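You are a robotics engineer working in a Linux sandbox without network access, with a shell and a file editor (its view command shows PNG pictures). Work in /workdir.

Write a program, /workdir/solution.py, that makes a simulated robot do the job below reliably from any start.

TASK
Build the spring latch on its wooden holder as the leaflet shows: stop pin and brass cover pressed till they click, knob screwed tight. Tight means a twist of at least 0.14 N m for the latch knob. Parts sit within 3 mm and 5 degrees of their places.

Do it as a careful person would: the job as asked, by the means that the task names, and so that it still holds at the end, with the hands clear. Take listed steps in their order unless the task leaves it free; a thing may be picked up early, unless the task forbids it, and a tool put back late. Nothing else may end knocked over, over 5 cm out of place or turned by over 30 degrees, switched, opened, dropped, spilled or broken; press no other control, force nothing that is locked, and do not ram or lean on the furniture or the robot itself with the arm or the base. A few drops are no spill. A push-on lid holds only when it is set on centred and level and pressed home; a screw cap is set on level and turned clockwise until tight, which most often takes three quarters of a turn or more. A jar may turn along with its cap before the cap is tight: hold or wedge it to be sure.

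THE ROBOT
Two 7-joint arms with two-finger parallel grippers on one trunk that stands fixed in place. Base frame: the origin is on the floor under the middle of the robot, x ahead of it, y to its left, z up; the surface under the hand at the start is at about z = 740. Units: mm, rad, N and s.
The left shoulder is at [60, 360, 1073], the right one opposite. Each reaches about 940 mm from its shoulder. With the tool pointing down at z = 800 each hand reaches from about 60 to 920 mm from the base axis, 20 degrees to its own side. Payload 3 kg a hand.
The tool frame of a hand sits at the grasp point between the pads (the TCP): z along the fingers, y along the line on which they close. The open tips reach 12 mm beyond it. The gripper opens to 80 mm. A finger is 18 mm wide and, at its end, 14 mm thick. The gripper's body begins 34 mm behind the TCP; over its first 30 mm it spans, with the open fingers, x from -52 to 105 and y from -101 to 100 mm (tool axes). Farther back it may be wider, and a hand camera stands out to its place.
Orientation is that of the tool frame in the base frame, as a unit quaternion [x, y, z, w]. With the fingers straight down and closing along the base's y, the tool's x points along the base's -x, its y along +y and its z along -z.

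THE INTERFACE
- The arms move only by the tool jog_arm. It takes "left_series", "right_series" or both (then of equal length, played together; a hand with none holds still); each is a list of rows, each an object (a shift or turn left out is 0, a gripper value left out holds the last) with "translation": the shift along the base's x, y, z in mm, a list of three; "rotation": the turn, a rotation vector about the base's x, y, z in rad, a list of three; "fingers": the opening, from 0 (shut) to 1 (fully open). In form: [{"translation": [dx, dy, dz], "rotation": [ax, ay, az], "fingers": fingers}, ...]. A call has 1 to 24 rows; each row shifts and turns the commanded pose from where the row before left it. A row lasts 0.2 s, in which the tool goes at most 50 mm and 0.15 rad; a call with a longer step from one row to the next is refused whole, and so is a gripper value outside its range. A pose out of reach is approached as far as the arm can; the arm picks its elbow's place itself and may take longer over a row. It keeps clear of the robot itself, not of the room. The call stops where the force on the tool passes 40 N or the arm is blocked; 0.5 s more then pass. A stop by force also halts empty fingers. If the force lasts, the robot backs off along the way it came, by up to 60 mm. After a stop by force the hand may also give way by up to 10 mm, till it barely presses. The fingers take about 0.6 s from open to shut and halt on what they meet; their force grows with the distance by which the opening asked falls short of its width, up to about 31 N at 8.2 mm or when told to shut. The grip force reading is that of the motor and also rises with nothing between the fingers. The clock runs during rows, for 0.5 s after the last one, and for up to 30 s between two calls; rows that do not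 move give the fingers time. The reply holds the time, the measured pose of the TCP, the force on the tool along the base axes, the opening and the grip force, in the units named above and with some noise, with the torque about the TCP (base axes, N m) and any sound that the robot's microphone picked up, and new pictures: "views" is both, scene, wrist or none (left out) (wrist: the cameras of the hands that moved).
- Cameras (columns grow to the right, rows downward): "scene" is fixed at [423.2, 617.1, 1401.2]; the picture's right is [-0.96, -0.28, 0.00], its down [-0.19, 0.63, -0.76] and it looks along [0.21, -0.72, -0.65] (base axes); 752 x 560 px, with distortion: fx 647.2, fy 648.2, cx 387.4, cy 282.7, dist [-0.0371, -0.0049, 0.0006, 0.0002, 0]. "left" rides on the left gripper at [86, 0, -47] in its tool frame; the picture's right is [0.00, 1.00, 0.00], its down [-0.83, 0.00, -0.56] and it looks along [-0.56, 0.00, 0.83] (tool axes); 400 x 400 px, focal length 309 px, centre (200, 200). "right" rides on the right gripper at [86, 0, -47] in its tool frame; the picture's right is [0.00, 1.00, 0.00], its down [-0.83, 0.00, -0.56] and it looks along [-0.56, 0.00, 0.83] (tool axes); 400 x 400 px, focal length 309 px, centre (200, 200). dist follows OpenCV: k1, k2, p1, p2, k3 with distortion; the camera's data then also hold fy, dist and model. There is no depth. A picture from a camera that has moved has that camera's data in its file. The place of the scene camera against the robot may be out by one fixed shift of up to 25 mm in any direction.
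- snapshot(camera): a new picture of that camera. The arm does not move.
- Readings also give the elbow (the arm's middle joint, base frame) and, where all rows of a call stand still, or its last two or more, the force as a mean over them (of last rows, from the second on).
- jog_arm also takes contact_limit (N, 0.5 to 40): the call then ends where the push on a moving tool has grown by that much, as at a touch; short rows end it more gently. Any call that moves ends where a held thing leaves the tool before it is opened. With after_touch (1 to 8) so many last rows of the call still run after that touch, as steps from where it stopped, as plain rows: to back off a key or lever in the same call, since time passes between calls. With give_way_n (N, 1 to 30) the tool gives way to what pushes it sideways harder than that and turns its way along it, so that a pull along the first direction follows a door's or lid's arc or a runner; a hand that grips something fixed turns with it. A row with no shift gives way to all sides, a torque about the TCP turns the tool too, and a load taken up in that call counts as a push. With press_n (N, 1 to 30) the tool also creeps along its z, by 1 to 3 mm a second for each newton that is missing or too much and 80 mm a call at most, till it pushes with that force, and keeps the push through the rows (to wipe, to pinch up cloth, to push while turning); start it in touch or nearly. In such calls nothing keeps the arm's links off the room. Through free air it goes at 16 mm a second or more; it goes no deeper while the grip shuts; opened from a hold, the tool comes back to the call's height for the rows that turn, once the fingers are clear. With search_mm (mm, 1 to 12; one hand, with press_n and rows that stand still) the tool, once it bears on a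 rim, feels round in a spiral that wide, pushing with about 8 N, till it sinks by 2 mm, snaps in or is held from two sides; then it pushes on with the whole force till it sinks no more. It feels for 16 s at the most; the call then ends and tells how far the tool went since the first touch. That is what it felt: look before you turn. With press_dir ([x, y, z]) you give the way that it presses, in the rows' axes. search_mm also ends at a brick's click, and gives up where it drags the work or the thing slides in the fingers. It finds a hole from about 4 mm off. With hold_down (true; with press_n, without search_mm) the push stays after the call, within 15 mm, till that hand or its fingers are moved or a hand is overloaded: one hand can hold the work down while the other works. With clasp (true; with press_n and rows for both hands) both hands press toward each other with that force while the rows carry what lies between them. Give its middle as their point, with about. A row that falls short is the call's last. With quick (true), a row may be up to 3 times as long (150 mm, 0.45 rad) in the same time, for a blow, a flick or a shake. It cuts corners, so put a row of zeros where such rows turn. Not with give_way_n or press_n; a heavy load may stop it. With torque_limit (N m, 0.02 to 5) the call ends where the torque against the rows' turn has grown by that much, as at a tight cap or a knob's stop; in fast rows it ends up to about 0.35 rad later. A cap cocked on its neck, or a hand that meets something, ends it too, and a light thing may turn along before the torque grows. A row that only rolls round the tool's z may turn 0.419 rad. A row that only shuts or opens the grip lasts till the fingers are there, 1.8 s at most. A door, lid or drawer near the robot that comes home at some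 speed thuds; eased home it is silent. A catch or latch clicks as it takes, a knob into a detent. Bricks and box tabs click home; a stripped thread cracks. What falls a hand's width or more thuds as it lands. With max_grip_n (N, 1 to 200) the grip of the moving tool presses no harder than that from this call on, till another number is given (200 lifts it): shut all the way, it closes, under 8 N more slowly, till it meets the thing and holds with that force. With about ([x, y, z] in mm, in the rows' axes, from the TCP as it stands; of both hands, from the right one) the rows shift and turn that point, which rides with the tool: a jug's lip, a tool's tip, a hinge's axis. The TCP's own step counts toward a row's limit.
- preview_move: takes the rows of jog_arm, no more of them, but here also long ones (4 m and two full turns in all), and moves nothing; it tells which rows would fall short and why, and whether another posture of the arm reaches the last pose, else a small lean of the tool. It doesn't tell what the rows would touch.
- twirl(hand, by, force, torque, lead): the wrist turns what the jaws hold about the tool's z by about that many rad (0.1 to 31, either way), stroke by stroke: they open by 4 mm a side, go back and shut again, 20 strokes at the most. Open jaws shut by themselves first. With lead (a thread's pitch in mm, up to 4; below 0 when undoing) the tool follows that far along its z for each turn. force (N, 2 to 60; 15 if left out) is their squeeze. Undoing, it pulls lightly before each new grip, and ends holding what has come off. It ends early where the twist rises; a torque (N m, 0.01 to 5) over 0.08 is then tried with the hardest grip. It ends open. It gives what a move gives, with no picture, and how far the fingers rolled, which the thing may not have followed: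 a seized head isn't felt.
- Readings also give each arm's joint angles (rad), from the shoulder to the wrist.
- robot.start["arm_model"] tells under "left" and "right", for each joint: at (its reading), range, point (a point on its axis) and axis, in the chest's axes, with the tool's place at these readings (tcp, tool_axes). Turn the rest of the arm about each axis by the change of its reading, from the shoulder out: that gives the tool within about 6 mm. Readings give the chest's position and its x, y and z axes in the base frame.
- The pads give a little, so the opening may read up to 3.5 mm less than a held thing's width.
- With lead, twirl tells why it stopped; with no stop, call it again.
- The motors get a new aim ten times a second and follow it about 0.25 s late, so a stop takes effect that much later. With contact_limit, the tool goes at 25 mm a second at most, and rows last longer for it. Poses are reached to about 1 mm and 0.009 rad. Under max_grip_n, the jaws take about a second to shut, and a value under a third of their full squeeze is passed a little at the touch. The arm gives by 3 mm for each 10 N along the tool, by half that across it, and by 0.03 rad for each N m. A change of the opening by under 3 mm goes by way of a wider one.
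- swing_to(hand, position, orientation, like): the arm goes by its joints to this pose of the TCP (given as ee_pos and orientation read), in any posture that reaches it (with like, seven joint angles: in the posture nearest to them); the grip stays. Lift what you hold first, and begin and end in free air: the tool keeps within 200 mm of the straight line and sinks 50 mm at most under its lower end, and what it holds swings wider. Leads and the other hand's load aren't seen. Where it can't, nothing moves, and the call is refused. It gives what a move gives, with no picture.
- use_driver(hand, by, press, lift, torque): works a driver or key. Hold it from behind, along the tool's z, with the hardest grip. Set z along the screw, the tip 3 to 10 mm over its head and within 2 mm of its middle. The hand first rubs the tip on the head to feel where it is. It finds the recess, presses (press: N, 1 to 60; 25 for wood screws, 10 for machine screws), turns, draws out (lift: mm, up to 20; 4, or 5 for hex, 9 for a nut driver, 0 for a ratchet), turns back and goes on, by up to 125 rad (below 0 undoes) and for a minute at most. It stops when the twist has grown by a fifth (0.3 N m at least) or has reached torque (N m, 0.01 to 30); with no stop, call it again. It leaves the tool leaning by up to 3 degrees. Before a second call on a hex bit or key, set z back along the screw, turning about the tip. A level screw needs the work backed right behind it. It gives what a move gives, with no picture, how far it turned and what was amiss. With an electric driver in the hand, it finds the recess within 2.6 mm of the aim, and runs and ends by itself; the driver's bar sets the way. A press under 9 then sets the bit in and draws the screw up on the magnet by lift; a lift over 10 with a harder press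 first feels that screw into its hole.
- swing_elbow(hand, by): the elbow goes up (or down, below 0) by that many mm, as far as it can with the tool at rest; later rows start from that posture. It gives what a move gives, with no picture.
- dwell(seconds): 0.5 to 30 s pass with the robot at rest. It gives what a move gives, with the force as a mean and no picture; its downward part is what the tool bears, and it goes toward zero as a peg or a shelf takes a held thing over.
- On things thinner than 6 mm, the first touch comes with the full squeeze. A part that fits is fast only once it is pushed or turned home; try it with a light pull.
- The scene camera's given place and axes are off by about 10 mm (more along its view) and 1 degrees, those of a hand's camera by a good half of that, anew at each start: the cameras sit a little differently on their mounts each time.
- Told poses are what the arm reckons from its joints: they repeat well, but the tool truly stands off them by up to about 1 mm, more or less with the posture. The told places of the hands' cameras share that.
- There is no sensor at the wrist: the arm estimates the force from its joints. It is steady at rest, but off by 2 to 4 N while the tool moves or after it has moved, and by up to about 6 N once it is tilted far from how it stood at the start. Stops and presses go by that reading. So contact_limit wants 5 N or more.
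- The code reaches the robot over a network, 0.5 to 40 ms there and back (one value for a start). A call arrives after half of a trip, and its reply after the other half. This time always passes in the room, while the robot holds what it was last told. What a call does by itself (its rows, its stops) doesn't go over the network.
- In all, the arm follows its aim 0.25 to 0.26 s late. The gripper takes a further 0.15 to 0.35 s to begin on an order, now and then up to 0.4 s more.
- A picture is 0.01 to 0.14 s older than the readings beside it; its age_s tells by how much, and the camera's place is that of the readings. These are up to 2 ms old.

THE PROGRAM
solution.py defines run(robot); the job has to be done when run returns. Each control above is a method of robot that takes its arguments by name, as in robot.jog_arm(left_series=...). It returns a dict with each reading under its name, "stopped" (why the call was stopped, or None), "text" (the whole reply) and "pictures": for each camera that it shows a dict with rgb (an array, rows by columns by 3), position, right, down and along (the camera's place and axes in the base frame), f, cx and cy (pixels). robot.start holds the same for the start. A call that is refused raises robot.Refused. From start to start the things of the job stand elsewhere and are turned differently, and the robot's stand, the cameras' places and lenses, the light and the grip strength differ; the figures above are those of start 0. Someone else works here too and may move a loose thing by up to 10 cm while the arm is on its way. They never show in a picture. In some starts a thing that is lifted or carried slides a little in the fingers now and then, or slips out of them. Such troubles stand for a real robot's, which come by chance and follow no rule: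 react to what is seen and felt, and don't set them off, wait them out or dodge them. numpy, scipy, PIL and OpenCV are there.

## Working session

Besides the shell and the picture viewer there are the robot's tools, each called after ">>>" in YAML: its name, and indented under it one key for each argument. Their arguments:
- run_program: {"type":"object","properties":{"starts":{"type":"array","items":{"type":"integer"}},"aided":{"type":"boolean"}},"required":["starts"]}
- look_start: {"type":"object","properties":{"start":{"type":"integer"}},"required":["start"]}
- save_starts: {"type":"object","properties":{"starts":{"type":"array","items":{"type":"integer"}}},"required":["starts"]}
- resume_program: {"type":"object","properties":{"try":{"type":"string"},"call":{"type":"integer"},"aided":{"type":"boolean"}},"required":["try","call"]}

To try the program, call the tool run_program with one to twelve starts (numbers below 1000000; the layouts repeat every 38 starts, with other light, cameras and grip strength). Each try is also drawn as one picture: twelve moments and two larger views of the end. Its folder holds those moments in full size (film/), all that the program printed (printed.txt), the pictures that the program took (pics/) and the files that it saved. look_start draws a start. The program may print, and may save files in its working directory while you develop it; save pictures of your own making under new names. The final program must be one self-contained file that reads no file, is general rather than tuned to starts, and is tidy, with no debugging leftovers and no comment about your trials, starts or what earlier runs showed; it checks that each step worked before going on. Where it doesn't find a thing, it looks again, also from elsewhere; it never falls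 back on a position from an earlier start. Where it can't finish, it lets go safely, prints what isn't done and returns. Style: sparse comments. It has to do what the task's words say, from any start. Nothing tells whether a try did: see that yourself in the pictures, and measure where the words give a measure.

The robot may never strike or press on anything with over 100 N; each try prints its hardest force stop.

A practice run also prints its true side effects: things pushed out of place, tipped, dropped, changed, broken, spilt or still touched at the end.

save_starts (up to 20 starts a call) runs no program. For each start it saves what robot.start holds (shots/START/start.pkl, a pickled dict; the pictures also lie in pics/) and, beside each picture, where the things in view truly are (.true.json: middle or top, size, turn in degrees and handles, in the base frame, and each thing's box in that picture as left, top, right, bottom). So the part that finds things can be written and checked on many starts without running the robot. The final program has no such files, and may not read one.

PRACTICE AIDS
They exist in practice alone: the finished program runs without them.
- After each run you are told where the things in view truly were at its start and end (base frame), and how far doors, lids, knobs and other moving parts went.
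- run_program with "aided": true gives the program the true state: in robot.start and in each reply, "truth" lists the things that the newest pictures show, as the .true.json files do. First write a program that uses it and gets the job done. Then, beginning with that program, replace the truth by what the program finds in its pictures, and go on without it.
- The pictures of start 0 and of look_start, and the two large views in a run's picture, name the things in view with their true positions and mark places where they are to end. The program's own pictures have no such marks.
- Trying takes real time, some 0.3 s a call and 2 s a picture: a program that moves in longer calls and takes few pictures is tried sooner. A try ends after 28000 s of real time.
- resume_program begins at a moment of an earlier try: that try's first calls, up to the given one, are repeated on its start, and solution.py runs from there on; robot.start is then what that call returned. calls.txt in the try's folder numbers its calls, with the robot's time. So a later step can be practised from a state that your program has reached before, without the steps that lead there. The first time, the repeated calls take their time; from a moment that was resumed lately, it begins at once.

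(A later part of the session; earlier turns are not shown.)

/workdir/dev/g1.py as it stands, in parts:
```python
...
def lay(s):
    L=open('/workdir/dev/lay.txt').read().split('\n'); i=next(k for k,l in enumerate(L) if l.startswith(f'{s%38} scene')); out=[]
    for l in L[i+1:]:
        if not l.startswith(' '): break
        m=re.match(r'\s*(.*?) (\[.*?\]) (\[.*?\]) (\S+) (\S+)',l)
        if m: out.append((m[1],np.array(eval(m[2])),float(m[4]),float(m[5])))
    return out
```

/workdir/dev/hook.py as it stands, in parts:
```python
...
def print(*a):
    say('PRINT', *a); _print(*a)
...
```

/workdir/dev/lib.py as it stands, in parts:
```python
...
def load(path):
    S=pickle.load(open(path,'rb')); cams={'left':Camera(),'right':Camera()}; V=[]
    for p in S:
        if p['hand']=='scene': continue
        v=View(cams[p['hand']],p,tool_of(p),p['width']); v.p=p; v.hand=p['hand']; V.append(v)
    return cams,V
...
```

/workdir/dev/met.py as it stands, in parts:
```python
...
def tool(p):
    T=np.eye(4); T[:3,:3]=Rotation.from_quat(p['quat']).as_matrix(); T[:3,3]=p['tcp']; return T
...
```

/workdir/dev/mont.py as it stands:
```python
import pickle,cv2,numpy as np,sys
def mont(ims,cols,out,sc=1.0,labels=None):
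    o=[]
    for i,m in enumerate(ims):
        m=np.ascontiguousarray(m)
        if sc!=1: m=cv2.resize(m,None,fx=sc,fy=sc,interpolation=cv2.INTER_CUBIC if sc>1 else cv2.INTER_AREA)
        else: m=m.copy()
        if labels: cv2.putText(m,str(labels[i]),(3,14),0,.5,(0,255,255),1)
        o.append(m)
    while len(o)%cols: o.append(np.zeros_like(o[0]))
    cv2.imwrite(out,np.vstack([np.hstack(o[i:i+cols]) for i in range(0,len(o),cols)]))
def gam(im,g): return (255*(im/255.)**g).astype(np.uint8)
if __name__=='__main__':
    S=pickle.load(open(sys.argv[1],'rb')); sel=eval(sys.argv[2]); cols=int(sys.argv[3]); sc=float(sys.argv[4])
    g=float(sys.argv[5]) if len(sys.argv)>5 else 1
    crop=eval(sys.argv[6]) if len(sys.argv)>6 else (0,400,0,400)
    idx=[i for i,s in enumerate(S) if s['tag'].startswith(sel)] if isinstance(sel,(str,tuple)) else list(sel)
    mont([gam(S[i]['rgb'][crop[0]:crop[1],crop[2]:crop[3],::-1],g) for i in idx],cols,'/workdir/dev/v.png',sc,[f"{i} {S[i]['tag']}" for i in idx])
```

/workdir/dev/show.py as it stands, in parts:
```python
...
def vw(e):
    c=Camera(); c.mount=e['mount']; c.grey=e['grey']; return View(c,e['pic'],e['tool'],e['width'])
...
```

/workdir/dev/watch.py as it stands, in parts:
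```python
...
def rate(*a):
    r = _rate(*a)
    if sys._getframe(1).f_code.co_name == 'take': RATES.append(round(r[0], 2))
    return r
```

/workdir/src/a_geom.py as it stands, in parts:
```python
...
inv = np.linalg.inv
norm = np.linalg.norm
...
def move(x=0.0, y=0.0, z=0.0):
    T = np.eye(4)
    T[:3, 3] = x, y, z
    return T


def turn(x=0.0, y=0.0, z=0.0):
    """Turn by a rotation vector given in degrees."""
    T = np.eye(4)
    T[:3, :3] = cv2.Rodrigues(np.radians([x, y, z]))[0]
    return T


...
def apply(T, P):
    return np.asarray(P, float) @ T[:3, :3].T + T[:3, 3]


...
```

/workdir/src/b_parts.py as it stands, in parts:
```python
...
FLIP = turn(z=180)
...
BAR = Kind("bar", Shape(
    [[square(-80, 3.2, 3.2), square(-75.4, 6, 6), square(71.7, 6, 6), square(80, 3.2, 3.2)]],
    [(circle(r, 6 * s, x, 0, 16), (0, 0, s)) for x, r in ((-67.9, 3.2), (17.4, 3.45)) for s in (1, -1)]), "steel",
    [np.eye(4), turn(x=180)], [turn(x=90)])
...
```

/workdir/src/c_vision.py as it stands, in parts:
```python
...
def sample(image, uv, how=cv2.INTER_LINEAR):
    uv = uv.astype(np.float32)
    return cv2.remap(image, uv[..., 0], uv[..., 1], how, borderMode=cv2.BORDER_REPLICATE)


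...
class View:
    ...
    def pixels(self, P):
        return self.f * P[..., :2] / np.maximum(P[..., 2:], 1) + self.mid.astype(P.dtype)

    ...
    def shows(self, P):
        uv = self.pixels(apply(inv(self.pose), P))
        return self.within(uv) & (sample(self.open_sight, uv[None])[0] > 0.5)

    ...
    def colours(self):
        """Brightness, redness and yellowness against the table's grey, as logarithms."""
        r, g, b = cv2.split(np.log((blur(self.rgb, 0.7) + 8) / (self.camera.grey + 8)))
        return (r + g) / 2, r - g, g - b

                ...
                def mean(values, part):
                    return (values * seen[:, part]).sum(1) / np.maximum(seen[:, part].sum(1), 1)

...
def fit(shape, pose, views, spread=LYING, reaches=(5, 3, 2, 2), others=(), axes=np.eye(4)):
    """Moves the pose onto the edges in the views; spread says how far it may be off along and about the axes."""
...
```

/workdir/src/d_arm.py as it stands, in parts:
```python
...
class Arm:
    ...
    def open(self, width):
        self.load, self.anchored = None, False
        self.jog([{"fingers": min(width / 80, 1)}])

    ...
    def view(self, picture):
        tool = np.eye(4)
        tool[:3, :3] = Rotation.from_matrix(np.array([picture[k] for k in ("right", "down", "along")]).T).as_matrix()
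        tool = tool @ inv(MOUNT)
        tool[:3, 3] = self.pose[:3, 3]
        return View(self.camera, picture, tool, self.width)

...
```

```bash
cd /workdir; cat dev/hook.py dev/watch.py dev/st.py dev/ed.py dev/sum.py dev/show.py; cat dev/lay.txt | head -12; ls runs | tail -30; df -h /workdir | tail -1
```

```text
# ===== development hook =====
import pickle, base64, time, traceback, sys
np.set_printoptions(suppress=True, precision=1, linewidth=220, legacy='1.25')
LOG = []; JOB = [None]; CALLS = [0]; OUT = []
_print = print
def say(*a):
    OUT.append(' '.join(str(x) for x in a))
def print(*a):
    say('PRINT', *a); _print(*a)
def d6(a, b):
    T = inv(a) @ b
    return np.r_[T[:3, 3], rotvec(T)]
def state():
    return [(t.kind.name, None if t.pose is None else t.pose.copy(), t.sure, t.placed) for t in JOB[0].table.things]
def flush():
    for e in LOG:
        if 'things' not in e:
            e['things'] = state(); e['mount'] = e.pop('camera').mount.copy()
class Spy:
    def __init__(s, r): s.r = r; s.start = r.start; s.Refused = r.Refused
    def __getattr__(s, name):
        f = getattr(s.r, name)
        def call(**k):
            flush()
            try:
                o = f(**k)
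            except s.r.Refused as e:
                say('   REFUSED', name, e); raise
            finally:
                CALLS[0] += 1
            if name != 'preview_move':
                side = k.get('hand') or ('left' if 'left_series' in k else 'right')
                opt = {a[:6]: b for a, b in k.items() if not a.endswith('series') and a not in ('views', 'press_dir', 'hand')}
                extra = {a: b for a, b in o.items() if not a.startswith(('left', 'right', 'chest', 'stopped')) and a not in ('stops so far', 'text', 'pictures', 'clock', 'stopped', 'truth', 'arm_model')}
                if opt or extra or o['stopped']:
                    J = JOB[0]; H = J.holder.pose if J.holder.sure else np.eye(4)
                    say(f'      #{CALLS[0]} {name[:5]} {side[0]}', opt, apply(inv(H), o[side + '_ee_pos']), 'F', H[:3, :3].T @ o[side + '_force'], 'w', o[side + '_width'], extra or '', (o['stopped'] or '').split('):')[-1][:30])
            elif 'fall short' in o['text']: say('      preview:', o['text'][:200].replace('\n', ' '))
            if o.get('truth'): s.truth = o['truth']
            return o
        return call
_view = Arm.view
def view(self, picture):
    v = _view(self, picture)
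    fr = sys._getframe(1); fr = fr.f_back if fr.f_code.co_name in ('look', '<listcomp>') else fr
    v.n = len(LOG)
    LOG.append(dict(tag=fr.f_code.co_name, call=CALLS[0], side=self.side, camera=self.camera, grey=self.camera.grey, tool=v.tool, width=v.width,
                    pic=dict(rgb=picture['rgb'], f=picture['f'], cx=picture['cx'], cy=picture['cy']),
                    load=self.load and JOB[0].table.things.index(self.load), truth=self.readings.get('truth')))
    return v
Arm.view = view
def watch(cls, name, after, before=lambda *a, **k: None):
    if not hasattr(cls, name): return
    f = getattr(cls, name)
    def g(*a, **k):
        b = before(*a, **k); r = f(*a, **k); after(b, r, *a, **k); return r
    setattr(cls, name, g)
_init = Setback.__init__
def _sb(self, *a): say('  SETBACK', f'#{CALLS[0]}', *a); _init(self, *a)
Setback.__init__ = _sb
exec(WATCH)
_attempt = Job.attempt; STEP = [-1]; STATES = {}
def attempt(self, step):
    STEP[0] += 1; n = STEP[0]
    if RESUME and n < RESUME['n']: return
    def logged():
        say(f'== step {n} at call {CALLS[0]} clock {self.readings["clock"]}')
        st = dict(n=n, call=CALLS[0], things=state(), cams=[(a.camera.mount.copy(), a.camera.grey) for a in self.arms], tape=self.tape, leaflet=self.leaflet,
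                     start={k: self.robot.start[k] for k in ('arm_model', 'chest position')}, bounds=self.table.bounds)
        STATES[next(k for k in range(n, 999, 10) if k not in STATES)] = st
        if n > LAST: raise SystemExit
        step()
    t = time.process_time(); _attempt(self, logged); say(f'   cpu {time.process_time() - t:.0f}')
Job.attempt = attempt
_jinit = Job.__init__
def jinit(self, robot):
    _jinit(self, robot); JOB[0] = self
    if RESUME:
        R = RESUME; CALLS[0] = R['call']
        for t, (_, p, s, pl) in zip(self.table.things, R['things']): t.pose, t.sure, t.placed = p, s, pl
        for a, (m, g) in zip(self.arms, R['cams']): a.camera.mount, a.camera.grey = m, g
        self.tape, self.leaflet = R['tape'], R['leaflet']
        self.table.walls = [(LEAFLET.shape, self.leaflet), (NEIGHBOUR, move(y=self.tape, z=TABLE))]
        self.table.bounds = R.get('bounds', (np.array([450., -250]), np.array([800., 300])))
Job.__init__ = jinit
_run = run
def run(robot):
    spy = Spy(robot)
    if RESUME: spy.start = {**RESUME['start'], **robot.start}
    try:
        _run(spy)
    except SystemExit:
        pass
    except BaseException:
        say(traceback.format_exc()[-700:]); _print(traceback.format_exc()[-100:])
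    flush(); say(f'== end call {CALLS[0]} clock {JOB[0].readings["clock"]} cpu {time.process_time():.0f}')
    pickle.dump(dict(log=LOG, states=STATES), open('log.pkl', 'wb')); open('log.txt', 'w').write('\n'.join(OUT) + '\n')
def _pl(b, r, J, here, goal):
    t = here.thing
    say('  plan', t.kind.name, t.centre, 'tilt', round(np.degrees(np.arccos(np.clip(t.pose[2, 2], -1, 1)))), r and (round(r.cost, 1), r.arm.side, 'lean', lean_of(r.take)[:2], lean_of(r.leave)[:2], 'yaw', round(yaw_of(r.take @ DOWN)), round(yaw_of(r.leave @ DOWN)), 'open', r.opening, 'skew', rotvec(r.skew), 'at', r.grip[:3, 3], 'to', r.leave[:3, 3]))
watch(Job, 'choose', _pl)
watch(Job, 'see_load', lambda b, r, J, a, v, *x, **k: (abs(a.in_hand - b).max() > 1e-6 or rate(a.load.kind, a.load.pose, v)[0] < .4) and say(f'    v{v.n} load moved', d6(np.eye(4), a.in_hand @ inv(b)), 'rate %.2f' % rate(a.load.kind, a.load.pose, v)[0]), lambda J, a, v, *x, **k: a.in_hand.copy())
watch(Job, 'see_work', lambda b, r, J, v, base: (norm(d6(b[0], J.holder.pose)[:3]) > .7 or norm(d6(b[1], base.pose)[:3]) > .7) and say(f'    v{v.n} holder moved', d6(b[0], J.holder.pose)[[0, 1, 2, 5]], 'base', d6(b[1], base.pose)[[0, 1, 2, 5]], 'sup %.2f %.2f' % tuple(support(t.shape, t.pose, v, J.others(t))[0] for t in (J.holder, base))), lambda J, v, base: (J.holder.pose.copy(), base.pose.copy()))
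watch(Job, 'hover', lambda b, r, J, a, base, place, h: say('    hover leave', apply(inv(J.holder.pose), r[:3, 3])))
watch(Job, 'lower', lambda b, r, J, a, leave, *x, **k: say('    lowered', round(r, 1), 'off', J.holder.pose[:3, :3].T @ (a.pose[:3, 3] - leave[:3, 3])))
watch(Job, 'take', lambda b, r, J, t, p: say('    take', t.kind.name, r, 'moved', d6(b, t.pose if not r else p.arm.taken_at)[[0, 1, 2, 5]], 'rates', RATES[:]), lambda J, t, p: (RATES.clear(), p.take @ inv(p.grip @ p.skew))[1])
_support = support
def support(shape, pose, v, others=()):
    r = _support(shape, pose, v, others); fr = sys._getframe(1)
    if fr.f_code.co_name == 'verify':
        t = fr.f_locals['thing']; say(f'  VERIFY v{v.n}', t.kind.name, d6(t.pose, pose), 'sup %.2f %d' % r)
    return r
watch(Job, 'inspect', lambda b, r, J, t: say('  inspect', t.kind.name, t.sure, t.centre, 'tilt', round(np.degrees(np.arccos(np.clip(t.pose[2, 2], -1, 1)))), f'v{len(LOG) - 1}'))
watch(Job, 'shift', lambda b, r, J, t, *a, **k: say('  shift', t.kind.name, r, t.centre))
watch(Job, 'doubt', lambda b, r, J, v: [say('  doubt', t.kind.name, f'v{len(LOG) - 1}') for t, s in zip(J.kit, b) if s and not t.sure], lambda J, v: [t.sure for t in J.kit])
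watch(Bench, 'tune', lambda b, r, J, a, v: say('  tune', a.side, d6(MOUNT, a.camera.mount).round(2), J.holder.pose[:3, 3], round(yaw_of(J.holder.pose), 2)))
watch(Bench, 'take_stock', lambda b, r, J, *a, **k: say('  stock', *[f'{t.kind.name}:{t.centre.round().astype(int) if t.sure else None}' for t, s in zip(J.kit, b) if not s]), lambda J, *a, **k: [t.sure for t in J.kit])
RATES = []; _rate = rate
def rate(*a):
    r = _rate(*a)
    if sys._getframe(1).f_code.co_name == 'take': RATES.append(round(r[0], 2))
    return r
exec(open('/workdir/dev/g1.py').read())
class Rb: start={'chest position':[0,0,1073],'arm_model':{'left':{'point':[[60,360,0]]},'right':{'point':[[60,-360,0]]}}}
def job(run,n):
    R=getlog(run)['states'][n]; J=Job(Rb)
    for t,(_,p,s,pl) in zip(J.table.things,R['things']): t.pose,t.sure,t.placed=p,s,pl
    J.tape,J.leaflet=R['tape'],R['leaflet']; J.table.walls=[(LEAFLET.shape,J.leaflet),(NEIGHBOUR,move(y=J.tape,z=TABLE))]; J.table.bounds=R['bounds']
    return J
B,C,D,E,F,G=['/workdir/src/'+x for x in 'b_parts.py c_vision.py d_arm.py e_plan.py f_job.py g_job.py'.split()]
W='/workdir/dev/watch.py'; HK='/workdir/dev/hook.py'
def sub(f,a,b,n=1):
    s=open(f).read(); assert s.count(a)>=1,(f,a); open(f,'w').write(s.replace(a,b) if n==0 else s.replace(a,b,n))
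def between(f,a,b,new):
    s=open(f).read(); i=s.index(a); j=s.index(b,i+1) if b else len(s); open(f,'w').write(s[:i]+new+s[j:])
# usage: sum.py RUN [start] : anomalies only
import sys,glob,re
for d in sorted(glob.glob(f'/workdir/runs/{sys.argv[1]}_start'+(sys.argv[2] if len(sys.argv)>2 else '*')),key=lambda d:int(d.split('start')[1])):
    try: L=open(d+'/log.txt').read().split('\n')
    except OSError: print(d,'no log'); continue
    out=[];step=''
    for l in L:
        m=re.match(r'== step (\d+) at call (\d+)',l)
        if m: step=f's{m[1]}@{m[2]}'; continue
        t=None
        if 'VERIFY' in l:
            v=[float(x) for x in re.search(r'\[(.*)\]',l)[1].split()]; s=float(l.split('sup')[1].split()[0])
            if max(map(abs,v[:3]))>1.6 or max(map(abs,v[3:]))>3.5 or s<0.6: t=l
        elif 'load moved' in l:
            v=[float(x) for x in re.search(r'\[(.*)\]',l)[1].split()]
            if max(map(abs,v[:3]))>1.2 or max(map(abs,v[3:]))>3.5: t=l
        elif re.search(r'SETBACK|REFUSED|PRINT|Error|Stuck|shift|doubt|take .* False|== end|NOTE|\'heard\': \'(?!snap\')|passed|blocked',l): t=l
        elif 'search' in l: t='search '+l.split()[0]
        if t: out.append(step+' '+re.sub(r'\s+',' ',t.strip())[:150]); step=''
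    print('##',d.split('/')[-1],' | '.join(out))
# usage: show.py RUN "[indices]" cols scale [plain] [crop]
exec(open('/workdir/dev/lib.py').read())
import os
KINDS={k.name:k for k in (HOLDER,PLATE,GUIDE,SPRING,BAR,PIN,COVER,KNOB,BOARD)}
def getlog(run): return pickle.load(open(glob.glob(f'/workdir/runs/{run}*')[0]+'/log.pkl','rb'))
def vw(e):
    c=Camera(); c.mount=e['mount']; c.grey=e['grey']; return View(c,e['pic'],e['tool'],e['width'])
def overlay(v,things,sc,crop=None,plain=False):
    im=cv2.resize(gam(np.clip(v.rgb,0,255)[:,:,::-1],.7),None,fx=sc,fy=sc,interpolation=cv2.INTER_CUBIC)
    T=[(KINDS[n].shape,p) for n,p,s,pl in things if p is not None]
    for i,(sh,p) in enumerate([] if plain else T):
        P=v.edges(sh,p,2,v.blockers(T[:i]+T[i+1:]))[0]
        for u in v.pixels(P): cv2.circle(im,tuple(np.round(((u+.5)*sc-.5)*16).astype(int).tolist()),8,[(0,0,255),(0,255,0),(255,0,255),(255,128,0)][i%4],-1,cv2.LINE_AA,4)
    return im if crop is None else im[int(crop[0]*sc):int(crop[1]*sc),int(crop[2]*sc):int(crop[3]*sc)]
if __name__=='__main__' and sys.argv[0].endswith('show.py'):
    if os.path.exists('/workdir/dev/v.png'): os.remove('/workdir/dev/v.png')
    L=getlog(sys.argv[1])['log']; sel=eval(sys.argv[2]); idx=[i for i,e in enumerate(L) if e['tag']==sel] if isinstance(sel,str) else list(sel)
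    crop=next((eval(a) for a in sys.argv[5:] if a[0]=='('),None)
    mont([overlay(vw(L[i]),L[i]['things'],float(sys.argv[4]),crop,'plain' in sys.argv) for i in idx],int(sys.argv[3]),'/workdir/dev/v.png',1,[f"{i} {L[i]['tag']} {L[i]['side'][0]}" for i in idx])
0 scene [ 423.2  617.1 1401.2] L [597.7, 182.5, 1068.9] R [524.7, -242.9, 1074.3] [-0.1, 0.1, 1073.0]
     latch plate [791.0, 122.0, 749.0] [110.0, 70.0, 19.0] 50.0 0 [740.0, 759.0]
     nylon guide [746.0, 233.0, 753.0] [12.0, 26.0, 26.0] -151.0 0 [740.0, 766.0]
     nylon guide [718.0, -124.0, 753.0] [12.0, 26.0, 26.0] 13.0 0 [740.0, 766.0]
     coil spring [835.0, -35.0, 751.0] [46.0, 22.0, 22.0] 177.0 0 [740.0, 762.0]
     latch bar [605.0, -57.0, 746.0] [160.0, 12.0, 12.0] 77.0 0 [740.0, 752.0]
     brass cover [718.0, -231.0, 754.0] [100.0, 38.0, 28.0] -152.0 0 [740.0, 768.0]
     latch knob [518.0, -52.0, 760.0] [28.0, 28.0, 40.0] 59.0 0 [740.0, 780.0]
     stop pin [590.0, 84.0, 750.0] [14.0, 14.0, 20.0] -145.0 0 [740.0, 760.0]
     knob board [570.0, -215.0, 749.0] [100.0, 56.0, 18.0] -90.0 0 [740.0, 758.0]
   other ['axle bolt', 'axle washer', 'brass bush', 'nylon wheel', 'rubber buffer']
1 scene [ 405.4 -897.6 1471.7] L [573.3, 321.2, 1001.9] R [626.7, -157.3, 1001.7] [0.0, -0.1, 1072.9]
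018_start0
019_start54
020_start54
021_start54
022_start54
023_start54
024_start54
025_start18
025_start25
025_start31
026_start0
027_start0
028_start0
029_start0
030_start0
031_start0
032_start0
033_start0
034_start1
034_start3
034_start5
034_start6
034_start7
034_start8
035_start1
035_start2
035_start3
035_start4
035_start5
035_start6
/dev/vda        252G  2.9G   79G   4% /
```

```bash
cd /workdir; cat dev/g1.py dev/lib.py dev/t3.py dev/t5.py; grep -c "latch bar" dev/lay.txt; grep "latch bar" dev/lay.txt | awk '{print $(NF-2)}' | sort | uniq -c
```

```text
exec(open('/workdir/dev/show.py').read().split("if __name__")[0])
import re
def lay(s):
    L=open('/workdir/dev/lay.txt').read().split('\n'); i=next(k for k,l in enumerate(L) if l.startswith(f'{s%38} scene')); out=[]
    for l in L[i+1:]:
        if not l.startswith(' '): break
        m=re.match(r'\s*(.*?) (\[.*?\]) (\[.*?\]) (\S+) (\S+)',l)
        if m: out.append((m[1],np.array(eval(m[2])),float(m[4]),float(m[5])))
    return out
import sys,pickle,glob,time
sys.path.insert(0,'/workdir/dev')
from mont import mont,gam
exec(''.join(open(f).read() for f in sorted(glob.glob('/workdir/src/*.py'))))
np.set_printoptions(suppress=True,precision=2,linewidth=200)
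def tool_of(p):
    T=np.eye(4); T[:3,:3]=Rotation.from_matrix(np.array([p['right'],p['down'],p['along']]).T).as_matrix(); T=T@inv(MOUNT); T[:3,3]=p['tcp']; return T
def load(path):
    S=pickle.load(open(path,'rb')); cams={'left':Camera(),'right':Camera()}; V=[]
    for p in S:
        if p['hand']=='scene': continue
        v=View(cams[p['hand']],p,tool_of(p),p['width']); v.p=p; v.hand=p['hand']; V.append(v)
    return cams,V
def draw(v,items,sc=2,g=.7,crop=None):
    im=cv2.resize(gam(np.clip(v.rgb,0,255)[:,:,::-1],g),None,fx=sc,fy=sc,interpolation=cv2.INTER_CUBIC)
    for it in items:
        sh,T=it[:2]; C=inv(v.pose)@T; idx,_=sh.seen(inv(C)[:3,3]); P=apply(C,sh.points[idx])
        for u in v.pixels(P[P[:,2]>5]): cv2.circle(im,tuple(np.round(((u+.5)*sc-.5)*16).astype(int).tolist()),9,it[2] if len(it)>2 else (0,0,255),-1,cv2.LINE_AA,4)
    return im if crop is None else im[int(crop[0]*sc):int(crop[1]*sc),int(crop[2]*sc):int(crop[3]*sc)]
def mt(c):
    o=inv(MOUNT)@c.mount; return np.r_[o[:3,3],rotvec(o)]
import json
KIND={'latch plate':PLATE,'nylon guide':GUIDE,'coil spring':SPRING,'latch bar':BAR,'brass cover':COVER,'latch knob':KNOB,'stop pin':PIN,'knob board':BOARD}
def truth_of(V,s=None):
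    out={}
    ts=[t for v in V for t in (v.p.get('truth') or [])]
    for t in ts: out[(t['name'],round(t['centre'][0]/8),round(t['centre'][1]/8))]=t
    L=[]
    for t in out.values():
        if not any(t['name']==u['name'] and norm(np.subtract(t['centre'],u['centre']))<10 for u in L): L.append(t)
    return L
def true_pose(t):
    k=KIND[t['name']]; return move(t['centre'][0],t['centre'][1],740)@turn(z=t['yaw'])@k.rests[0]
def survey(s):
    f=f'/workdir/dev/cal{s}.pkl'; import os
    cams,V=load(sorted(glob.glob(f'/workdir/runs/0[01]?_start{s}/shots.pkl'))[0] if s<12 else glob.glob(f'/workdir/surveys/*_start{s}/shots.pkl')[0])
    if os.path.exists(f):
        for h,m in pickle.load(open(f,'rb')).items(): cams[h].mount=m
    else:
        for h in cams: find_mount(cams[h],[v for v in V if v.hand==h])
        pickle.dump({h:c.mount for h,c in cams.items()},open(f,'wb'))
    for h in cams: find_grey(cams[h],[v for v in V if v.hand==h])
    return cams,V
exec(open('/workdir/dev/lib.py').read())
ok=lambda P:(P[:,0]>340)&(P[:,0]<930)&(abs(P[:,1])<430)
for s in eval(sys.argv[1]):
    cams,V=survey(s); T=truth_of(V); t0=time.time()
    hs=look_for(HOLDER,V,ok); H=hs[0][1]
    for h in cams:
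        vs=[v for v in V if v.hand==h]; ss=[v for v in vs if v.shows(apply(H,HOLDER.shape.corners)).mean()>.5]
        Hh=calibrate(cams[h],vs,ss,H)
    print(s,'holder',[round(x[0],2) for x in hs[:2]],Hh[:3,3],round(yaw_of(Hh),1),round(time.time()-t0,1))
    for n,k in KIND.items():
        t0=time.time(); f=look_for(k,V,ok); o=[]
        for sure,P in f[:4]:
            c=apply(P,k.shape.centre); tt=min(T,key=lambda t:norm(c[:2]-t['centre'][:2])); d=norm(c[:2]-tt['centre'][:2])
            if tt['name']==n and d<8: o.append(f"*{sure:.2f} d{d:.1f}"+('' if k.alike(P,true_pose(tt),6) else ' WRONGTURN'))
            else: o.append(f"{sure:.2f} {tt['name'][-7:] if d<40 else c[:2].round().astype(int)}")
        print('   ',k.name,o,round(time.time()-t0,1))
exec(open('/workdir/dev/lib.py').read())
class Rb: start={'chest position':[0,0,1073],'arm_model':{'left':{'point':[[60,360,0]]},'right':{'point':[[60,-360,0]]}}}
import os
for s in eval(sys.argv[1]):
    J=Job(Rb); tb=J.table; f=f'/workdir/dev/lay{s%38}.pkl'
    if not os.path.exists(f):
        cams,V=survey(s); T=truth_of(V); tape=find_tape(V); L=find_leaflet(V,tape)@move(y=-5)
        H=look_for(HOLDER,V,lambda P:(P[:,0]>500)&(P[:,0]<850)&(abs(P[:,1])<250))[0][1]; H=H if yaw_of(H)<0 else H@FLIP
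        pickle.dump((H,tape,L,[(KIND[t['name']].name,true_pose(t)) for t in T if t['name'] in KIND]),open(f,'wb'))
    H,tape,L,T=pickle.load(open(f,'rb'))
    J.holder.pose,J.holder.sure,J.holder.placed=H,True,True
    for n,p in T:
        t=next(t for t in J.kit if t.kind.name==n and not t.sure); t.pose,t.sure=p,True
    tb.walls=[(LEAFLET.shape,L),(NEIGHBOUR,move(y=tape,z=TABLE))]
    P=np.vstack([apply(t.pose,t.shape.corners)[:,:2] for t in tb.things]); tb.bounds=P.min(0),np.array([P[:,0].max(),tape-25])
    print(s,H[:2,3].round(),L[:2,3].round(),round(yaw_of(L)))
    PL=H@move(z=18.2)
    for k,g in ((PLATE,move()),(GUIDE,move(-42,0,16)),(GUIDE,move(42,0,16)),(SPRING,move(-9.3,0,15.8)),(BAR,move(5.2,0,16)),(PIN,move(-62.7,0,15.6)),(COVER,move(z=3)),(KNOB,move(22.6,0,16))):
        th=next(t for t in tb.things if t.kind is k and not t.placed); t0=time.time()
        way=[move(*H[:3,0]*d) for d in (40,80,130)] if k is BAR else []
        lim=dict(way=way) if k is BAR else dict(upright=True,way=[about((PL@g)[:3,3],turn(z=-a)) for a in range(30,151,30)]) if k is KNOB else dict(only=J.arms[0],keep_out=[(RIGHT_SIDE,H)]) if k is PIN else {}
        here,goal=J.holds(th,th.pose),J.holds(th,PL@g,**lim); P=here.plans(goal)
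        if not P or P[0][0]>8 or time.time()-t0>5:
            msg=(round(P[0][0],1),P[0][1].side,lean_of(P[0][2])[:2].round(),P[0][3],P[0].width) if P else ('NONE','take',bool(here.plans(here,0)),'goal',bool(goal.plans(goal,0)))
            if not P and msg[2] and msg[4]:
                r=next((p[:3,3].round() for p in J.stages(th) for there in [J.holds(th,p)] if here.plans(there,0) and there.plans(goal,0)),None); msg+=('relay',r)
            if not P and not msg[2]:
                here=J.holds(th,th.pose,skew=True); Q=here.plans(here,0); msg+=('skew',Q and (round(Q[0].cost,1),Q[0].arm.side,rotvec(Q[0].skew).round(),lean_of(Q[0].take).round(),Q[0].opening,Q[0].grip[:3,3]))
            if not P and not msg[4]: msg+=([(t.kind.name) for t in tb.loose(th) if min(gap(th.shape,o@PL@g,t.shape,t.pose) for o in goal.way)<40],)
            print('   ',k.name,th.centre[:2],round(yaw_of(th.pose)),msg,round(time.time()-t0,1))
        th.pose=PL@g; th.placed=True
38
     38 0
```

```bash
cd /workdir; cat > dev/h1.py <<'EOF'
exec(open('/workdir/dev/g1.py').read())
def pits(view, pose, others=()):
    xs = np.arange(-14, 14.1)
    P = apply(pose, [(x + d, y, 6) for x in (-67.9, 17.4) for d in xs for y in (-1, 1)])
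    uv = view.pixels(apply(inv(view.pose), P))
    light = sample(view.colours[0], uv[None])[0].reshape(2, -1, 2).mean(2)
    shown = view.shows(P).reshape(2, -1).all(1)
    out=[]
    for l,s in zip(light,shown):
        k=np.arange(9,20)
        c=(l[k-1]+l[k]+l[k+1])/3
        a=np.maximum(l[k-5],l[k-6]); b=np.maximum(l[k+5],l[k+6])
        out.append((np.minimum(a,b)-c).max() if s else np.nan)
    return np.array(out)
for d in sorted(glob.glob('/workdir/runs/03[45]_start*')):
    s=int(d.split('start')[1]); L=pickle.load(open(d+'/log.pkl','rb'))['log']
    n,c,yaw,_=next(t for t in lay(s) if t[0]=='latch bar'); T0=move(*c[:2],740)@turn(z=yaw)@BAR.rests[0]
    print(d[-10:])
    mounts={e['side']:e['mount'] for e in L[:20]}
    for i,e in enumerate(L):
        b=[t for t in e['things'] if t[0]=='bar'][0]
        if b[3] or e['load']==4: break
        if not (i<8 or e['tag'] in('take','look_at')): continue
        e['mount']=mounts[e['side']]; e['grey']=[x['grey'] for x in L if x['side']==e['side']][-1]
        v=vw(e)
        if v.shows(apply(T0,[(x,0,6) for x in range(-70,71,10)])).mean()<.4: continue
        T=fit(BAR.shape,T0,[v],(2,2,.2,.03,.03,2),(4,3,2))
        if rate(BAR,T,v)[0]<.45: continue
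        if i<8 or (b[1] is not None and norm(v.tool[:2,3]-T[:2,3])<90): print('  ',i,e['tag'],'sc %.1f'%v.scale,'true',pits(v,T),'flip',pits(v,T@FLIP))
EOF
python dev/h1.py
```

```text
034_start1
   0 survey sc 0.9 true [0.56 0.71] flip [0. 0.]
   2 survey sc 0.9 true [0.56 0.76] flip [-0.01  0.  ]
   4 survey sc 0.9 true [ nan 0.91] flip [-0.01 -0.  ]
   6 survey sc 0.9 true [0.48 1.  ] flip [nan -0.]
034_start3
   0 survey sc 0.9 true [0.74 0.96] flip [nan  0.]
   2 survey sc 0.9 true [1.1  0.67] flip [0. 0.]
034_start5
   1 survey sc 0.9 true [0.48 0.55] flip [-0.02  0.01]
   3 survey sc 0.9 true [0.5  0.61] flip [0. 0.]
   5 survey sc 0.9 true [1.   0.57] flip [0. 0.]
   7 survey sc 0.9 true [0.82  nan] flip [  nan -0.01]
034_start6
   0 survey sc 0.9 true [ nan 0.58] flip [-0.03 -0.  ]
   1 survey sc 0.9 true [0.36 0.67] flip [  nan -0.01]
   2 survey sc 0.9 true [0.23 0.61] flip [-0.03  0.  ]
   4 survey sc 0.9 true [0.63 0.39] flip [nan -0.]
   26 look_at sc 1.6 true [1.16 1.24] flip [-0.   -0.01]
   27 look_at sc 1.6 true [ nan 0.86] flip [-0.04 -0.01]
   28 look_at sc 1.6 true [1.11 1.21] flip [-0.01 -0.  ]
   29 look_at sc 1.6 true [1.21 1.16] flip [-0.02 -0.  ]
   30 take sc 2.0 true [0.86 1.28] flip [-0.06 -0.01]
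   31 take sc 2.9 true [nan 1.4] flip [-0.07 -0.01]
034_start7
   0 survey sc 0.9 true [0.71 0.59] flip [-0.  0.]
   2 survey sc 0.9 true [ nan 0.66] flip [-0.  0.]
   4 survey sc 0.9 true [nan nan] flip [-0.02   nan]
   6 survey sc 0.9 true [0.26 0.56] flip [-0.03 -0.  ]
034_start8
   1 survey sc 0.9 true [0.45 0.96] flip [-0.06 -0.  ]
   2 survey sc 1.0 true [0.69 0.98] flip [-0.01  0.  ]
035_start1
   0 survey sc 0.9 true [0.59 0.71] flip [-0.  0.]
   2 survey sc 0.9 true [0.56 0.77] flip [-0. -0.]
   4 survey sc 0.9 true [ nan 0.94] flip [-0.01 -0.  ]
   6 survey sc 0.9 true [0.41 0.95] flip [nan -0.]
   38 look_at sc 1.6 true [1.38 1.64] flip [-0.02 -0.  ]
   39 look_at sc 1.6 true [1.19 1.12] flip [-0.03  0.01]
035_start2
   1 survey sc 0.9 true [0.15 0.54] flip [-0.01  0.  ]
   2 survey sc 0.9 true [0.32 0.59] flip [-0.04  0.  ]
   3 survey sc 0.9 true [0.17  nan] flip [nan nan]
   7 survey sc 0.9 true [0.29  nan] flip [  nan -0.02]
   50 take sc 2.0 true [0.54 1.07] flip [0.01 0.  ]
   51 take sc 2.9 true [ nan 1.17] flip [0.02  nan]
035_start3
   0 survey sc 0.9 true [0.6  0.97] flip [nan  0.]
   2 survey sc 0.9 true [0.95 0.67] flip [0. 0.]
   62 take sc 2.2 true [0.72 1.73] flip [-0.02 -0.01]
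   63 take sc 3.3 true [ nan 1.61] flip [0.01  nan]
035_start4
   0 survey sc 0.9 true [0.29 0.24] flip [-0.05 -0.  ]
   4 survey sc 0.9 true [1.04 0.91] flip [0. 0.]
   6 survey sc 0.9 true [0.78 0.85] flip [-0. -0.]
035_start5
   1 survey sc 0.9 true [0.46 0.59] flip [-0.01  0.01]
   3 survey sc 0.9 true [0.43 0.62] flip [0.01 0.01]
   5 survey sc 0.9 true [0.94 0.54] flip [0.   0.01]
   7 survey sc 0.9 true [0.87  nan] flip [  nan -0.01]
   38 take sc 2.1 true [1.31 1.87] flip [-0.03 -0.  ]
   39 take sc 3.1 true [ nan 1.89] flip [0.04  nan]
035_start6
   0 survey sc 0.9 true [ nan 0.58] flip [-0.03 -0.  ]
   1 survey sc 0.9 true [0.37 0.69] flip [nan -0.]
   2 survey sc 0.9 true [0.21 0.59] flip [-0.03 -0.  ]
   4 survey sc 0.9 true [0.69 0.34] flip [nan -0.]
   30 take sc 1.8 true [ nan 0.74] flip [  nan -0.01]
   31 take sc 2.5 true [nan 0.9] flip [nan nan]
   44 take sc 2.0 true [0.93 1.29] flip [-0.04 -0.  ]
   45 take sc 2.8 true [nan 1.4] flip [ 0.05 -0.  ]
```

```bash
cd /workdir; for s in 3 2 6; do echo "## $s"; awk '/== step 6/,/== step 8/' runs/035_start$s/log.txt | grep -E "hover leave|#[0-9]+ jog.*(press|contac|heard)" | sed 's/  */ /g' | cut -c1-170; done
```

```text
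## 3
 #265 jog_a l {'contac': 7} [-161.5 -146.3 12.8] F [-0.9 -1.6 1. ] w 25.2 
 #277 jog_a r {'contac': 7} [71.4 -0.2 40.1] F [-1.1 0.3 -0.5] w 23.8 
 hover leave [-61.4 -0.1 47.4]
 #288 jog_a l {'contac': 7} [-62. -0.2 52.3] F [-0. -0.5 1.1] w 13.0 the force on the tool changed
 #289 jog_a l {'press_': 11} [-61.3 0.3 50.9] F [-1.4 -2.1 10. ] w 13.0 
 #290 jog_a l {'press_': 17} [-61.3 0.5 47. ] F [-3.6 -5. 15.1] w 13.0 {'heard': 'snap'} 
 #291 jog_a l {'press_': 8} [-61.5 0.3 47.2] F [-2.6 -0.6 7.4] w 13.0 
 #307 jog_a l {'contac': 7} [ -35.1 -165.1 19.8] F [-1.9 -1.7 0.3] w 50.0 
 hover leave [-0. -0.7 41.4]
 #318 jog_a l {'contac': 7} [-0.7 -0.5 47.3] F [ 0.4 -1.5 0.6] w 37.6 the force on the tool changed
 #319 jog_a l {'press_': 11} [ 0.3 -0.4 45.6] F [-0.7 -3.1 7.3] w 37.6 
 #320 jog_a l {'press_': 17} [ 0.5 -0.3 45.2] F [-3.6 -7.2 16.2] w 37.6 
 #321 jog_a l {'press_': 24} [ 1.1 -0.2 43.6] F [-1.2 -0.7 8.5] w 37.6 
 #322 jog_a l {} [-1.5 -1.1 80.9] F [-0.9 -1.2 -6.9] w 37.6 {'heard': 'snap'} 
 hover leave [ 0.1 -0.7 40.4]
 #328 jog_a l {'contac': 7} [ 0.7 -0.3 42. ] F [-1.4 0.4 -4.7] w 37.6 the force on the tool changed
 #329 jog_a l {'press_': 11} [ 0.7 -0.3 42. ] F [-1. -1.2 5.5] w 37.6 
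 #330 jog_a l {'press_': 17} [ 0.7 -0.3 42. ] F [-2.1 -3.2 10.9] w 37.6 
 #331 jog_a l {'press_': 24} [ 0.8 -0.3 42. ] F [-4.4 -6.6 18.9] w 37.6 
 hover leave [ 0.1 -0.7 40.4]
 #343 jog_a l {'contac': 7} [ 0.4 -0.2 42.4] F [-0.3 -1.2 -4.7] w 37.6 the force on the tool changed
 #344 jog_a l {'press_': 11} [ 0.4 0.3 42.1] F [-2.4 -4.7 4.9] w 37.6 
 #345 jog_a l {'press_': 17} [ 0.9 0.7 41.9] F [-1.8 -3.6 9.7] w 37.6 
 #346 jog_a l {'press_': 24} [ 0.9 0.7 41.9] F [-4.8 -8.3 18.2] w 37.6 
 #352 jog_a l {'contac': 6} [ -34.8 -164.8 22.5] F [-1.5 -1.8 -6.1] w 37.6 the force on the tool changed
 #362 jog_a l {'contac': 7} [ -34.3 -161.9 19.4] F [-2.2 -1.9 -0. ] w 49.6 
 hover leave [ 0.7 -1.1 40.5]
 #376 jog_a l {'contac': 7} [-0.4 -1.2 47.5] F [-2.1 -2.1 -4.9] w 37.4 the force on the tool changed
 #377 jog_a l {'press_': 11} [-0. -0.9 47.1] F [-3.9 -5.5 6.2] w 37.4 
 #378 jog_a l {'press_': 10, 'search': 2} [ 3.3 -0.4 39.2] F [-1.9 -2.2 -2.1] w 37.6 {'the left tool went since the first touch': [0.7, -3.1, -7.8]} it sank and bears aga
 #379 jog_a l {'press_': 17} [ 3.4 0.1 39. ] F [-2.7 -4.8 10. ] w 37.6 
 #380 jog_a l {'press_': 24} [ 3.4 0.1 38.9] F [-4.6 -8.5 16.1] w 37.6 
 hover leave [ 0.9 -0.9 41.1]
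 #392 jog_a l {'contac': 7} [ 2.2 -1.1 46.1] F [ 0.2 -1.1 -6.5] w 37.6 the force on the tool changed
 #393 jog_a l {'press_': 11} [ 2.2 -0.3 40.7] F [-1.7 1.5 2.3] w 37.6 
 #394 jog_a l {'press_': 17} [ 2.7 -0.5 39. ] F [-0.7 0.5 11. ] w 37.6 
 #395 jog_a l {'press_': 24} [ 2.7 -0.5 38.8] F [-2.8 -2.7 18. ] w 37.6 
 #396 jog_a l {} [-0.7 -2.3 79.2] F [-2.8 -1.8 -1.5] w 37.6 {'heard': 'pop'} 
 hover leave [ 0.3 -1. 41.3]
 #406 jog_a l {'contac': 7} [ 0.9 -0.9 44. ] F [ 0.3 -0.4 -2.2] w 37.6 the force on the tool changed
 #407 jog_a l {'press_': 11} [ 2.3 -0.6 41.2] F [-0.4 -4.4 9.4] w 37.6 
 #408 jog_a l {'press_': 17} [ 2.4 -0.5 41.1] F [-0.7 -3.9 14.7] w 37.6 
 #409 jog_a l {'press_': 24} [ 2.4 -0.4 41. ] F [-2.1 -7.9 22.8] w 37.6 
 #415 jog_a l {'contac': 6} [ -34.6 -162.8 18.7] F [-0.7 -2.5 -1.5] w 37.6 
 #425 jog_a l {'contac': 7} [ -36.3 -164.7 20.5] F [-1.6 -2.4 1. ] w 49.6 
 hover leave [-0.1 -0.7 42.5]
 #441 jog_a l {'contac': 7} [-0.6 -0.3 47.5] F [-0.4 -2.6 0.9] w 37.4 the force on the tool changed
 #442 jog_a l {'press_': 11} [-0.4 -0.2 47.1] F [-1.4 -3.3 8.4] w 37.4 
 #443 jog_a l {'press_': 10, 'search': 2} [ 1.4 0.4 43.6] F [-1.4 -1.4 1.5] w 37.6 {'the left tool went since the first touch': [0.6, -1.7, -3.5], 'heard': 'snap'} it san
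 #444 jog_a l {'press_': 8} [ 1.4 0.4 43.6] F [-2.4 -2.9 6.5] w 37.6 
## 2
 #253 jog_a l {'contac': 7} [ 54.8 -195.9 13.6] F [1.1 0.1 0.7] w 25.2 
 #265 jog_a r {'contac': 7} [69.9 -2. 41. ] F [-0.3 -1.5 1.1] w 23.8 
 hover leave [-62.7 -0.9 47.1]
 #273 jog_a l {'contac': 7} [-62.5 -0.7 50.9] F [ 0.5 0.8 -0.7] w 13.2 the force on the tool changed
 #274 jog_a l {'press_': 11} [-62.2 0.1 48. ] F [ 0.9 -0.8 8. ] w 13.2 
 #275 jog_a l {'press_': 17} [-61.9 0.4 46.1] F [-1.8 -3.4 17.5] w 13.2 {'heard': 'snap'} 
 #276 jog_a l {'press_': 8} [-62.2 0.4 46.4] F [ 0.5 -1.6 8.2] w 13.2 
 #297 jog_a r {'contac': 7} [86.6 99.8 26.2] F [-0. -0.9 1. ] w 68.0 
 #324 jog_a r {'contac': 7} [53.3 88. 27.3] F [0.4 0.6 1.2] w 44.0 
 hover leave [39.5 -0.8 48.4]
 #340 jog_a r {'contac': 7} [40.1 -0.6 50.4] F [ 0.8 -1.4 1. ] w 37.4 {'heard': 'snap'} the force on the tool changed
 #341 jog_a r {'press_': 11} [40.1 -0.5 50.4] F [ 3.2 -4.9 10.7] w 37.4 
 #342 jog_a r {'press_': 8} [40.1 -0.5 50.4] F [ 1.4 -2.7 7. ] w 37.4 
## 6
 #266 jog_a l {'contac': 7} [ -96.4 -193.4 11.9] F [-0. 0.6 0.5] w 25.2 
 #282 jog_a r {'contac': 7} [68. 0.3 41.7] F [ 0.7 -0.3 -1.2] w 23.7 
 #285 jog_a r {'contac': 10} [65.7 0.3 42. ] F [ 0.8 -1.4 -1.6] w 11.7 
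 hover leave [-64.5 -1.3 46.7]
 #291 jog_a l {'contac': 7} [-64.7 -1.2 50.2] F [ 1.2 -1.1 -1. ] w 12.9 the force on the tool changed
 #292 jog_a l {'press_': 11} [-64.1 -0.2 47.2] F [-0.6 -3.3 8.8] w 12.9 
 #293 jog_a l {'press_': 17} [-64. 0.2 45.4] F [-2. -4.7 16.3] w 12.9 {'heard': 'snap'} 
 #294 jog_a l {'press_': 8} [-64.2 -0.1 45.7] F [-0.7 -2.3 8.7] w 12.9 
 #310 jog_a r {'contac': 7} [159.6 88.8 18.7] F [ 0.2 1. -0.3] w 49.8 
 hover leave [-0.9 -0. 40.8]
 #326 jog_a r {'contac': 7} [-1. -0.3 41.5] F [-1.1 -0.9 -0.1] w 37.5 {'heard': 'snap'} the force on the tool changed
 #327 jog_a r {'press_': 11} [-1. -0.3 41.5] F [ 1.4 -4.5 8.9] w 37.5 
 #328 jog_a r {'press_': 8} [-1. -0.3 41.5] F [ 0.7 -3.7 6.4] w 37.5 
```

```bash
cd /workdir; awk '/== step 5/,/== step 6/' runs/035_start6/log.txt | sed 's/  */ /g' | cut -c1-190 | head -60; for s in 2 3 5; do echo; awk '/== step 5/,/== step 6/' runs/035_start$s/log.txt | sed 's/  */ /g' | cut -c1-190 | head -16; done
```

```text
== step 5 at call 150 clock 236.7
 plan bar [663.6 129.5 746. ] tilt 0 (2.5, 'right', 'lean', array([0., 0.]), array([ 0.1, -0.1]), 'yaw', -13, 91, 'open', 23.8, 'skew', array([0., 0., 0.]), 'at', array([60., -0., 9.]), 'to'
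 #158 jog_a r {'contac': 7} [-161. 0.6 13. ] F [-0.1 -0.5 -0.4] w 23.4 
 #159 jog_a r {'max_gr': 60} [-161. 0.6 13.1] F [-0.6 -1. -0.7] w 11.7 
 take bar True moved [-0.8 1.5 -0. -0.3] rates [0.89, 0.92]
 v47 load moved [-0.3 -0. -0.3 -0.1 0.5 0.3] rate 0.40
 v48 load moved [ 0. -0. 0. 0. -0. -0.] rate 0.24
 hover leave [195.3 1.5 42.8]
 #174 jog_a r {'contac': 15} [187.4 1.8 42.8] F [ 2.5 -0.7 -2. ] w 11.7 the force on the tool changed
 #175 jog_a r {'contac': 25} [194.5 1.3 42.4] F [-1. -0.4 -3.3] w 11.7 
 v50 load moved [ 0. -0. -0. -0. -0. -0.] rate 0.18
 v50 holder moved [ 1.7 0. -0.5 -0.1] base [ 1.7 -0. -0.5 -0.1] sup 1.00 0.00
 hover leave [195.1 1.3 44. ]
 #181 jog_a r {'contac': 15} [185.8 1. 44.1] F [ 0.5 -1.3 -2.8] w 11.7 the force on the tool changed
 #182 jog_a r {'contac': 25} [194.6 1.5 43.5] F [-0.8 -0.5 -3.4] w 11.7 
 v52 load moved [ 0. 0. -0. -0. -0. -0.] rate 0.20
 hover leave [195.1 1.3 41.6]
 #193 jog_a r {'contac': 15} [185.6 1.7 42.6] F [ 3.8 -0.2 -1.8] w 11.7 the force on the tool changed
 #194 jog_a r {'contac': 25} [194.1 1. 41.2] F [-0.6 -0.3 -3. ] w 11.7 
 v54 load moved [ 0. 0. 0. 0. -0. -0.] rate 0.22
 hover leave [195. 2.5 42.8]
 #205 jog_a r {'contac': 15} [185.5 3.1 43. ] F [ 2.1 -1.2 -2.3] w 11.7 the force on the tool changed
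 #206 jog_a r {'contac': 25} [194.6 2. 42.1] F [-1.4 -1. -3. ] w 11.7 
 v56 load moved [ 0. -0. 0. -0. -0. -0.] rate 0.19
 hover leave [194.9 0.2 42.8]
 #217 jog_a r {'contac': 15} [185.4 -0.4 42.6] F [ 4.9 -1.4 -1.6] w 11.7 the force on the tool changed
 #218 jog_a r {'contac': 25} [194.3 0.2 43.1] F [-0.6 -2.3 -3.8] w 11.7 
 SETBACK #218 the bar doesn't slide in
 v57 load moved [-0.1 -0. 0.3 -0.1 -0.1 0.2] rate 0.87
 #223 jog_a r {'contac': 6} [-163.5 0.9 13.8] F [-0.4 -0.3 2.5] w 11.7 
== step 5 at call 225 clock 321.4
 plan bar [664. 127.8 746. ] tilt 0 (2.5, 'right', 'lean', array([0., 0.]), array([ 0.1, -0.1]), 'yaw', -13, 90, 'open', 23.8, 'skew', array([0., 0., 0.]), 'at', array([60., -0., 9.]), 'to',
 #235 jog_a r {'contac': 7} [-163.4 0.6 13.7] F [ 0.6 -1.2 -1.5] w 23.7 
 #236 jog_a r {'max_gr': 60} [-163.4 0.6 13.7] F [ 0.4 -0.6 -1.9] w 11.7 
 take bar True moved [-0.7 -0.9 -0. 0.4] rates [0.91, 0.92]
 v62 load moved [ 0. 0. -0. 0. -0. -0.] rate 0.30
 hover leave [195.1 1.9 43.2]
 #246 jog_a r {'contac': 15} [165.6 2.3 43.5] F [ 2. -0.6 -1.1] w 11.7 
 #247 jog_a r {'contac': 15} [130.2 1.2 43.9] F [ 0.5 -1. -0.9] w 11.7 
 #248 jog_a r {'contac': 15} [95.9 1.4 43.7] F [ 3.4 -0.7 1.5] w 11.7 
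 #249 jog_a r {'contac': 15} [64.2 0.8 43.7] F [ 3.5 -0.9 3.5] w 11.7 
 v63 holder moved [-1.3 0. -0.2 -0.1] base [-2.1 0.2 -0.2 -0.5] sup 0.88 0.76
 VERIFY v63 bar [ 0.4 -0.2 0.3 -0.6 0.9 0.6] sup 0.94 322
 cpu 2
== step 6 at call 256 clock 357.8

== step 5 at call 210 clock 292.7
 plan bar [614.2 -54.6 746. ] tilt 0 (2.4, 'right', 'lean', array([0., 0.]), array([ 0.1, -0.1]), 'yaw', -17, 90, 'open', 23.8, 'skew', array([0., 0., 0.]), 'at', array([60., -0., 9.]), 'to'
 #218 jog_a r {'contac': 7} [ 67.8 -97.9 14.3] F [ 1.5 -0.7 0.7] w 23.8 
 #219 jog_a r {'max_gr': 60} [ 67.7 -97.9 14.5] F [ 0.1 -0.9 0.9] w 11.8 
 take bar True moved [-1.2 0.2 -0. -0.1] rates [0.83, 0.89]
 v53 load moved [-0.1 0.1 -0.1 0.1 0.2 0. ] rate 0.39
 v54 load moved [-0. -0. 0. 0. 0. -0.] rate 0.15
 hover leave [195.4 0.5 43.1]
 #234 jog_a r {'contac': 15} [165.6 0.1 43.1] F [ 2.3 1.6 -1.7] w 11.8 
 #235 jog_a r {'contac': 15} [130.3 0.3 43.1] F [ 0.3 1.4 -1.1] w 11.8 
 #236 jog_a r {'contac': 15} [95.6 0.2 44. ] F [1.5 0.1 0.5] w 11.8 
 #237 jog_a r {'contac': 15} [64.6 -0.1 43.9] F [ 2.8 -0.7 3.4] w 11.8 
 v55 holder moved [-0.2 1.6 -0.7 -0.3] base [-0.6 1. -0.7 -0.5] sup 0.77 0.63
 VERIFY v55 bar [ 0.2 -0.7 0.3 -0.2 -1.1 0. ] sup 0.91 336
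 cpu 1
== step 6 at call 241 clock 334.7

== step 5 at call 228 clock 366.3
 plan bar [472.7 171.7 746. ] tilt 0 (2.3, 'right', 'lean', array([ 0., -0.]), array([ 0.2, -0. ]), 'yaw', 91, 90, 'open', 23.8, 'skew', array([0., 0., 0.]), 'at', array([60., -0., 9.]), 'to
 #236 jog_a r {'contac': 7} [-132. -183.7 14.3] F [ 1. 0.4 -0.5] w 24.4 
 #237 jog_a r {'max_gr': 60} [-131.9 -183.7 14.1] F [ 0.8 0.4 -0.4] w 11.8 
 take bar True moved [-0.7 -1.4 -0.1 -0.3] rates [0.86, 0.82]
 v66 load moved [-0. 0. 0. -0. 0. -0.] rate 0.39
 hover leave [195.4 -0.4 42.8]
 #248 jog_a r {'contac': 15} [165. -0.1 43.7] F [ 0.7 0.6 -1.7] w 11.8 
 #249 jog_a r {'contac': 15} [130.8 0.3 42.6] F [ 1.4 -0.4 0.9] w 11.8 
 #250 jog_a r {'contac': 15} [96.2 -0.4 43.3] F [ 2.7 -0.1 2.2] w 11.8 
 #251 jog_a r {'contac': 15} [64.6 -0.7 43.6] F [ 3.2 -0.4 4.3] w 11.8 
 v67 holder moved [-0.9 -0.6 0.1 0. ] base [-0.9 -0.6 0.1 0. ] sup 0.70 0.43
 VERIFY v67 bar [-0. 0.5 0.4 -0.1 -0.3 0.1] sup 0.92 387
 cpu 1
== step 6 at call 257 clock 407.3

== step 5 at call 123 clock 210.8
 plan bar [ 670.3 -245. 746. ] tilt 0 (2.3, 'right', 'lean', array([-0., -0.]), array([ 0.1, -0.2]), 'yaw', 61, 90, 'open', 23.8, 'skew', array([0., 0., 0.]), 'at', array([60., -0., 9.]), 't
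 #132 jog_a r {'contac': 7} [176.9 -13.8 14.3] F [-0.7 1.3 1.9] w 23.4 
 #133 jog_a r {'max_gr': 60} [177. -13.7 14.2] F [-1.2 2. 1.3] w 11.8 
 take bar True moved [ 0. 0.2 -0. -0. ] rates [0.83, 0.9]
 v42 load moved [ 0. -0. -0. -0. -0. -0.] rate 0.32
 hover leave [194.6 -0.6 42.8]
 #148 jog_a r {'contac': 15} [165.1 -1.2 43.4] F [ 1.4 0.6 -0.1] w 11.8 
 #149 jog_a r {'contac': 15} [130.3 0.2 42.7] F [0.4 1.8 1. ] w 11.8 
 #150 jog_a r {'contac': 15} [94.6 -0.5 42.5] F [3.3 1.2 6. ] w 11.8 
 #151 jog_a r {'contac': 15} [64. -0.7 43.3] F [1.4 1.7 3.1] w 11.8 
 v43 holder moved [-0.6 0.1 0.4 0.2] base [0.5 0.4 0.4 0.2] sup 0.78 0.50
 VERIFY v43 bar [-0.3 -0.3 0.5 -0.2 0.1 -0.2] sup 0.95 355
 cpu 1
== step 6 at call 157 clock 252.9
```

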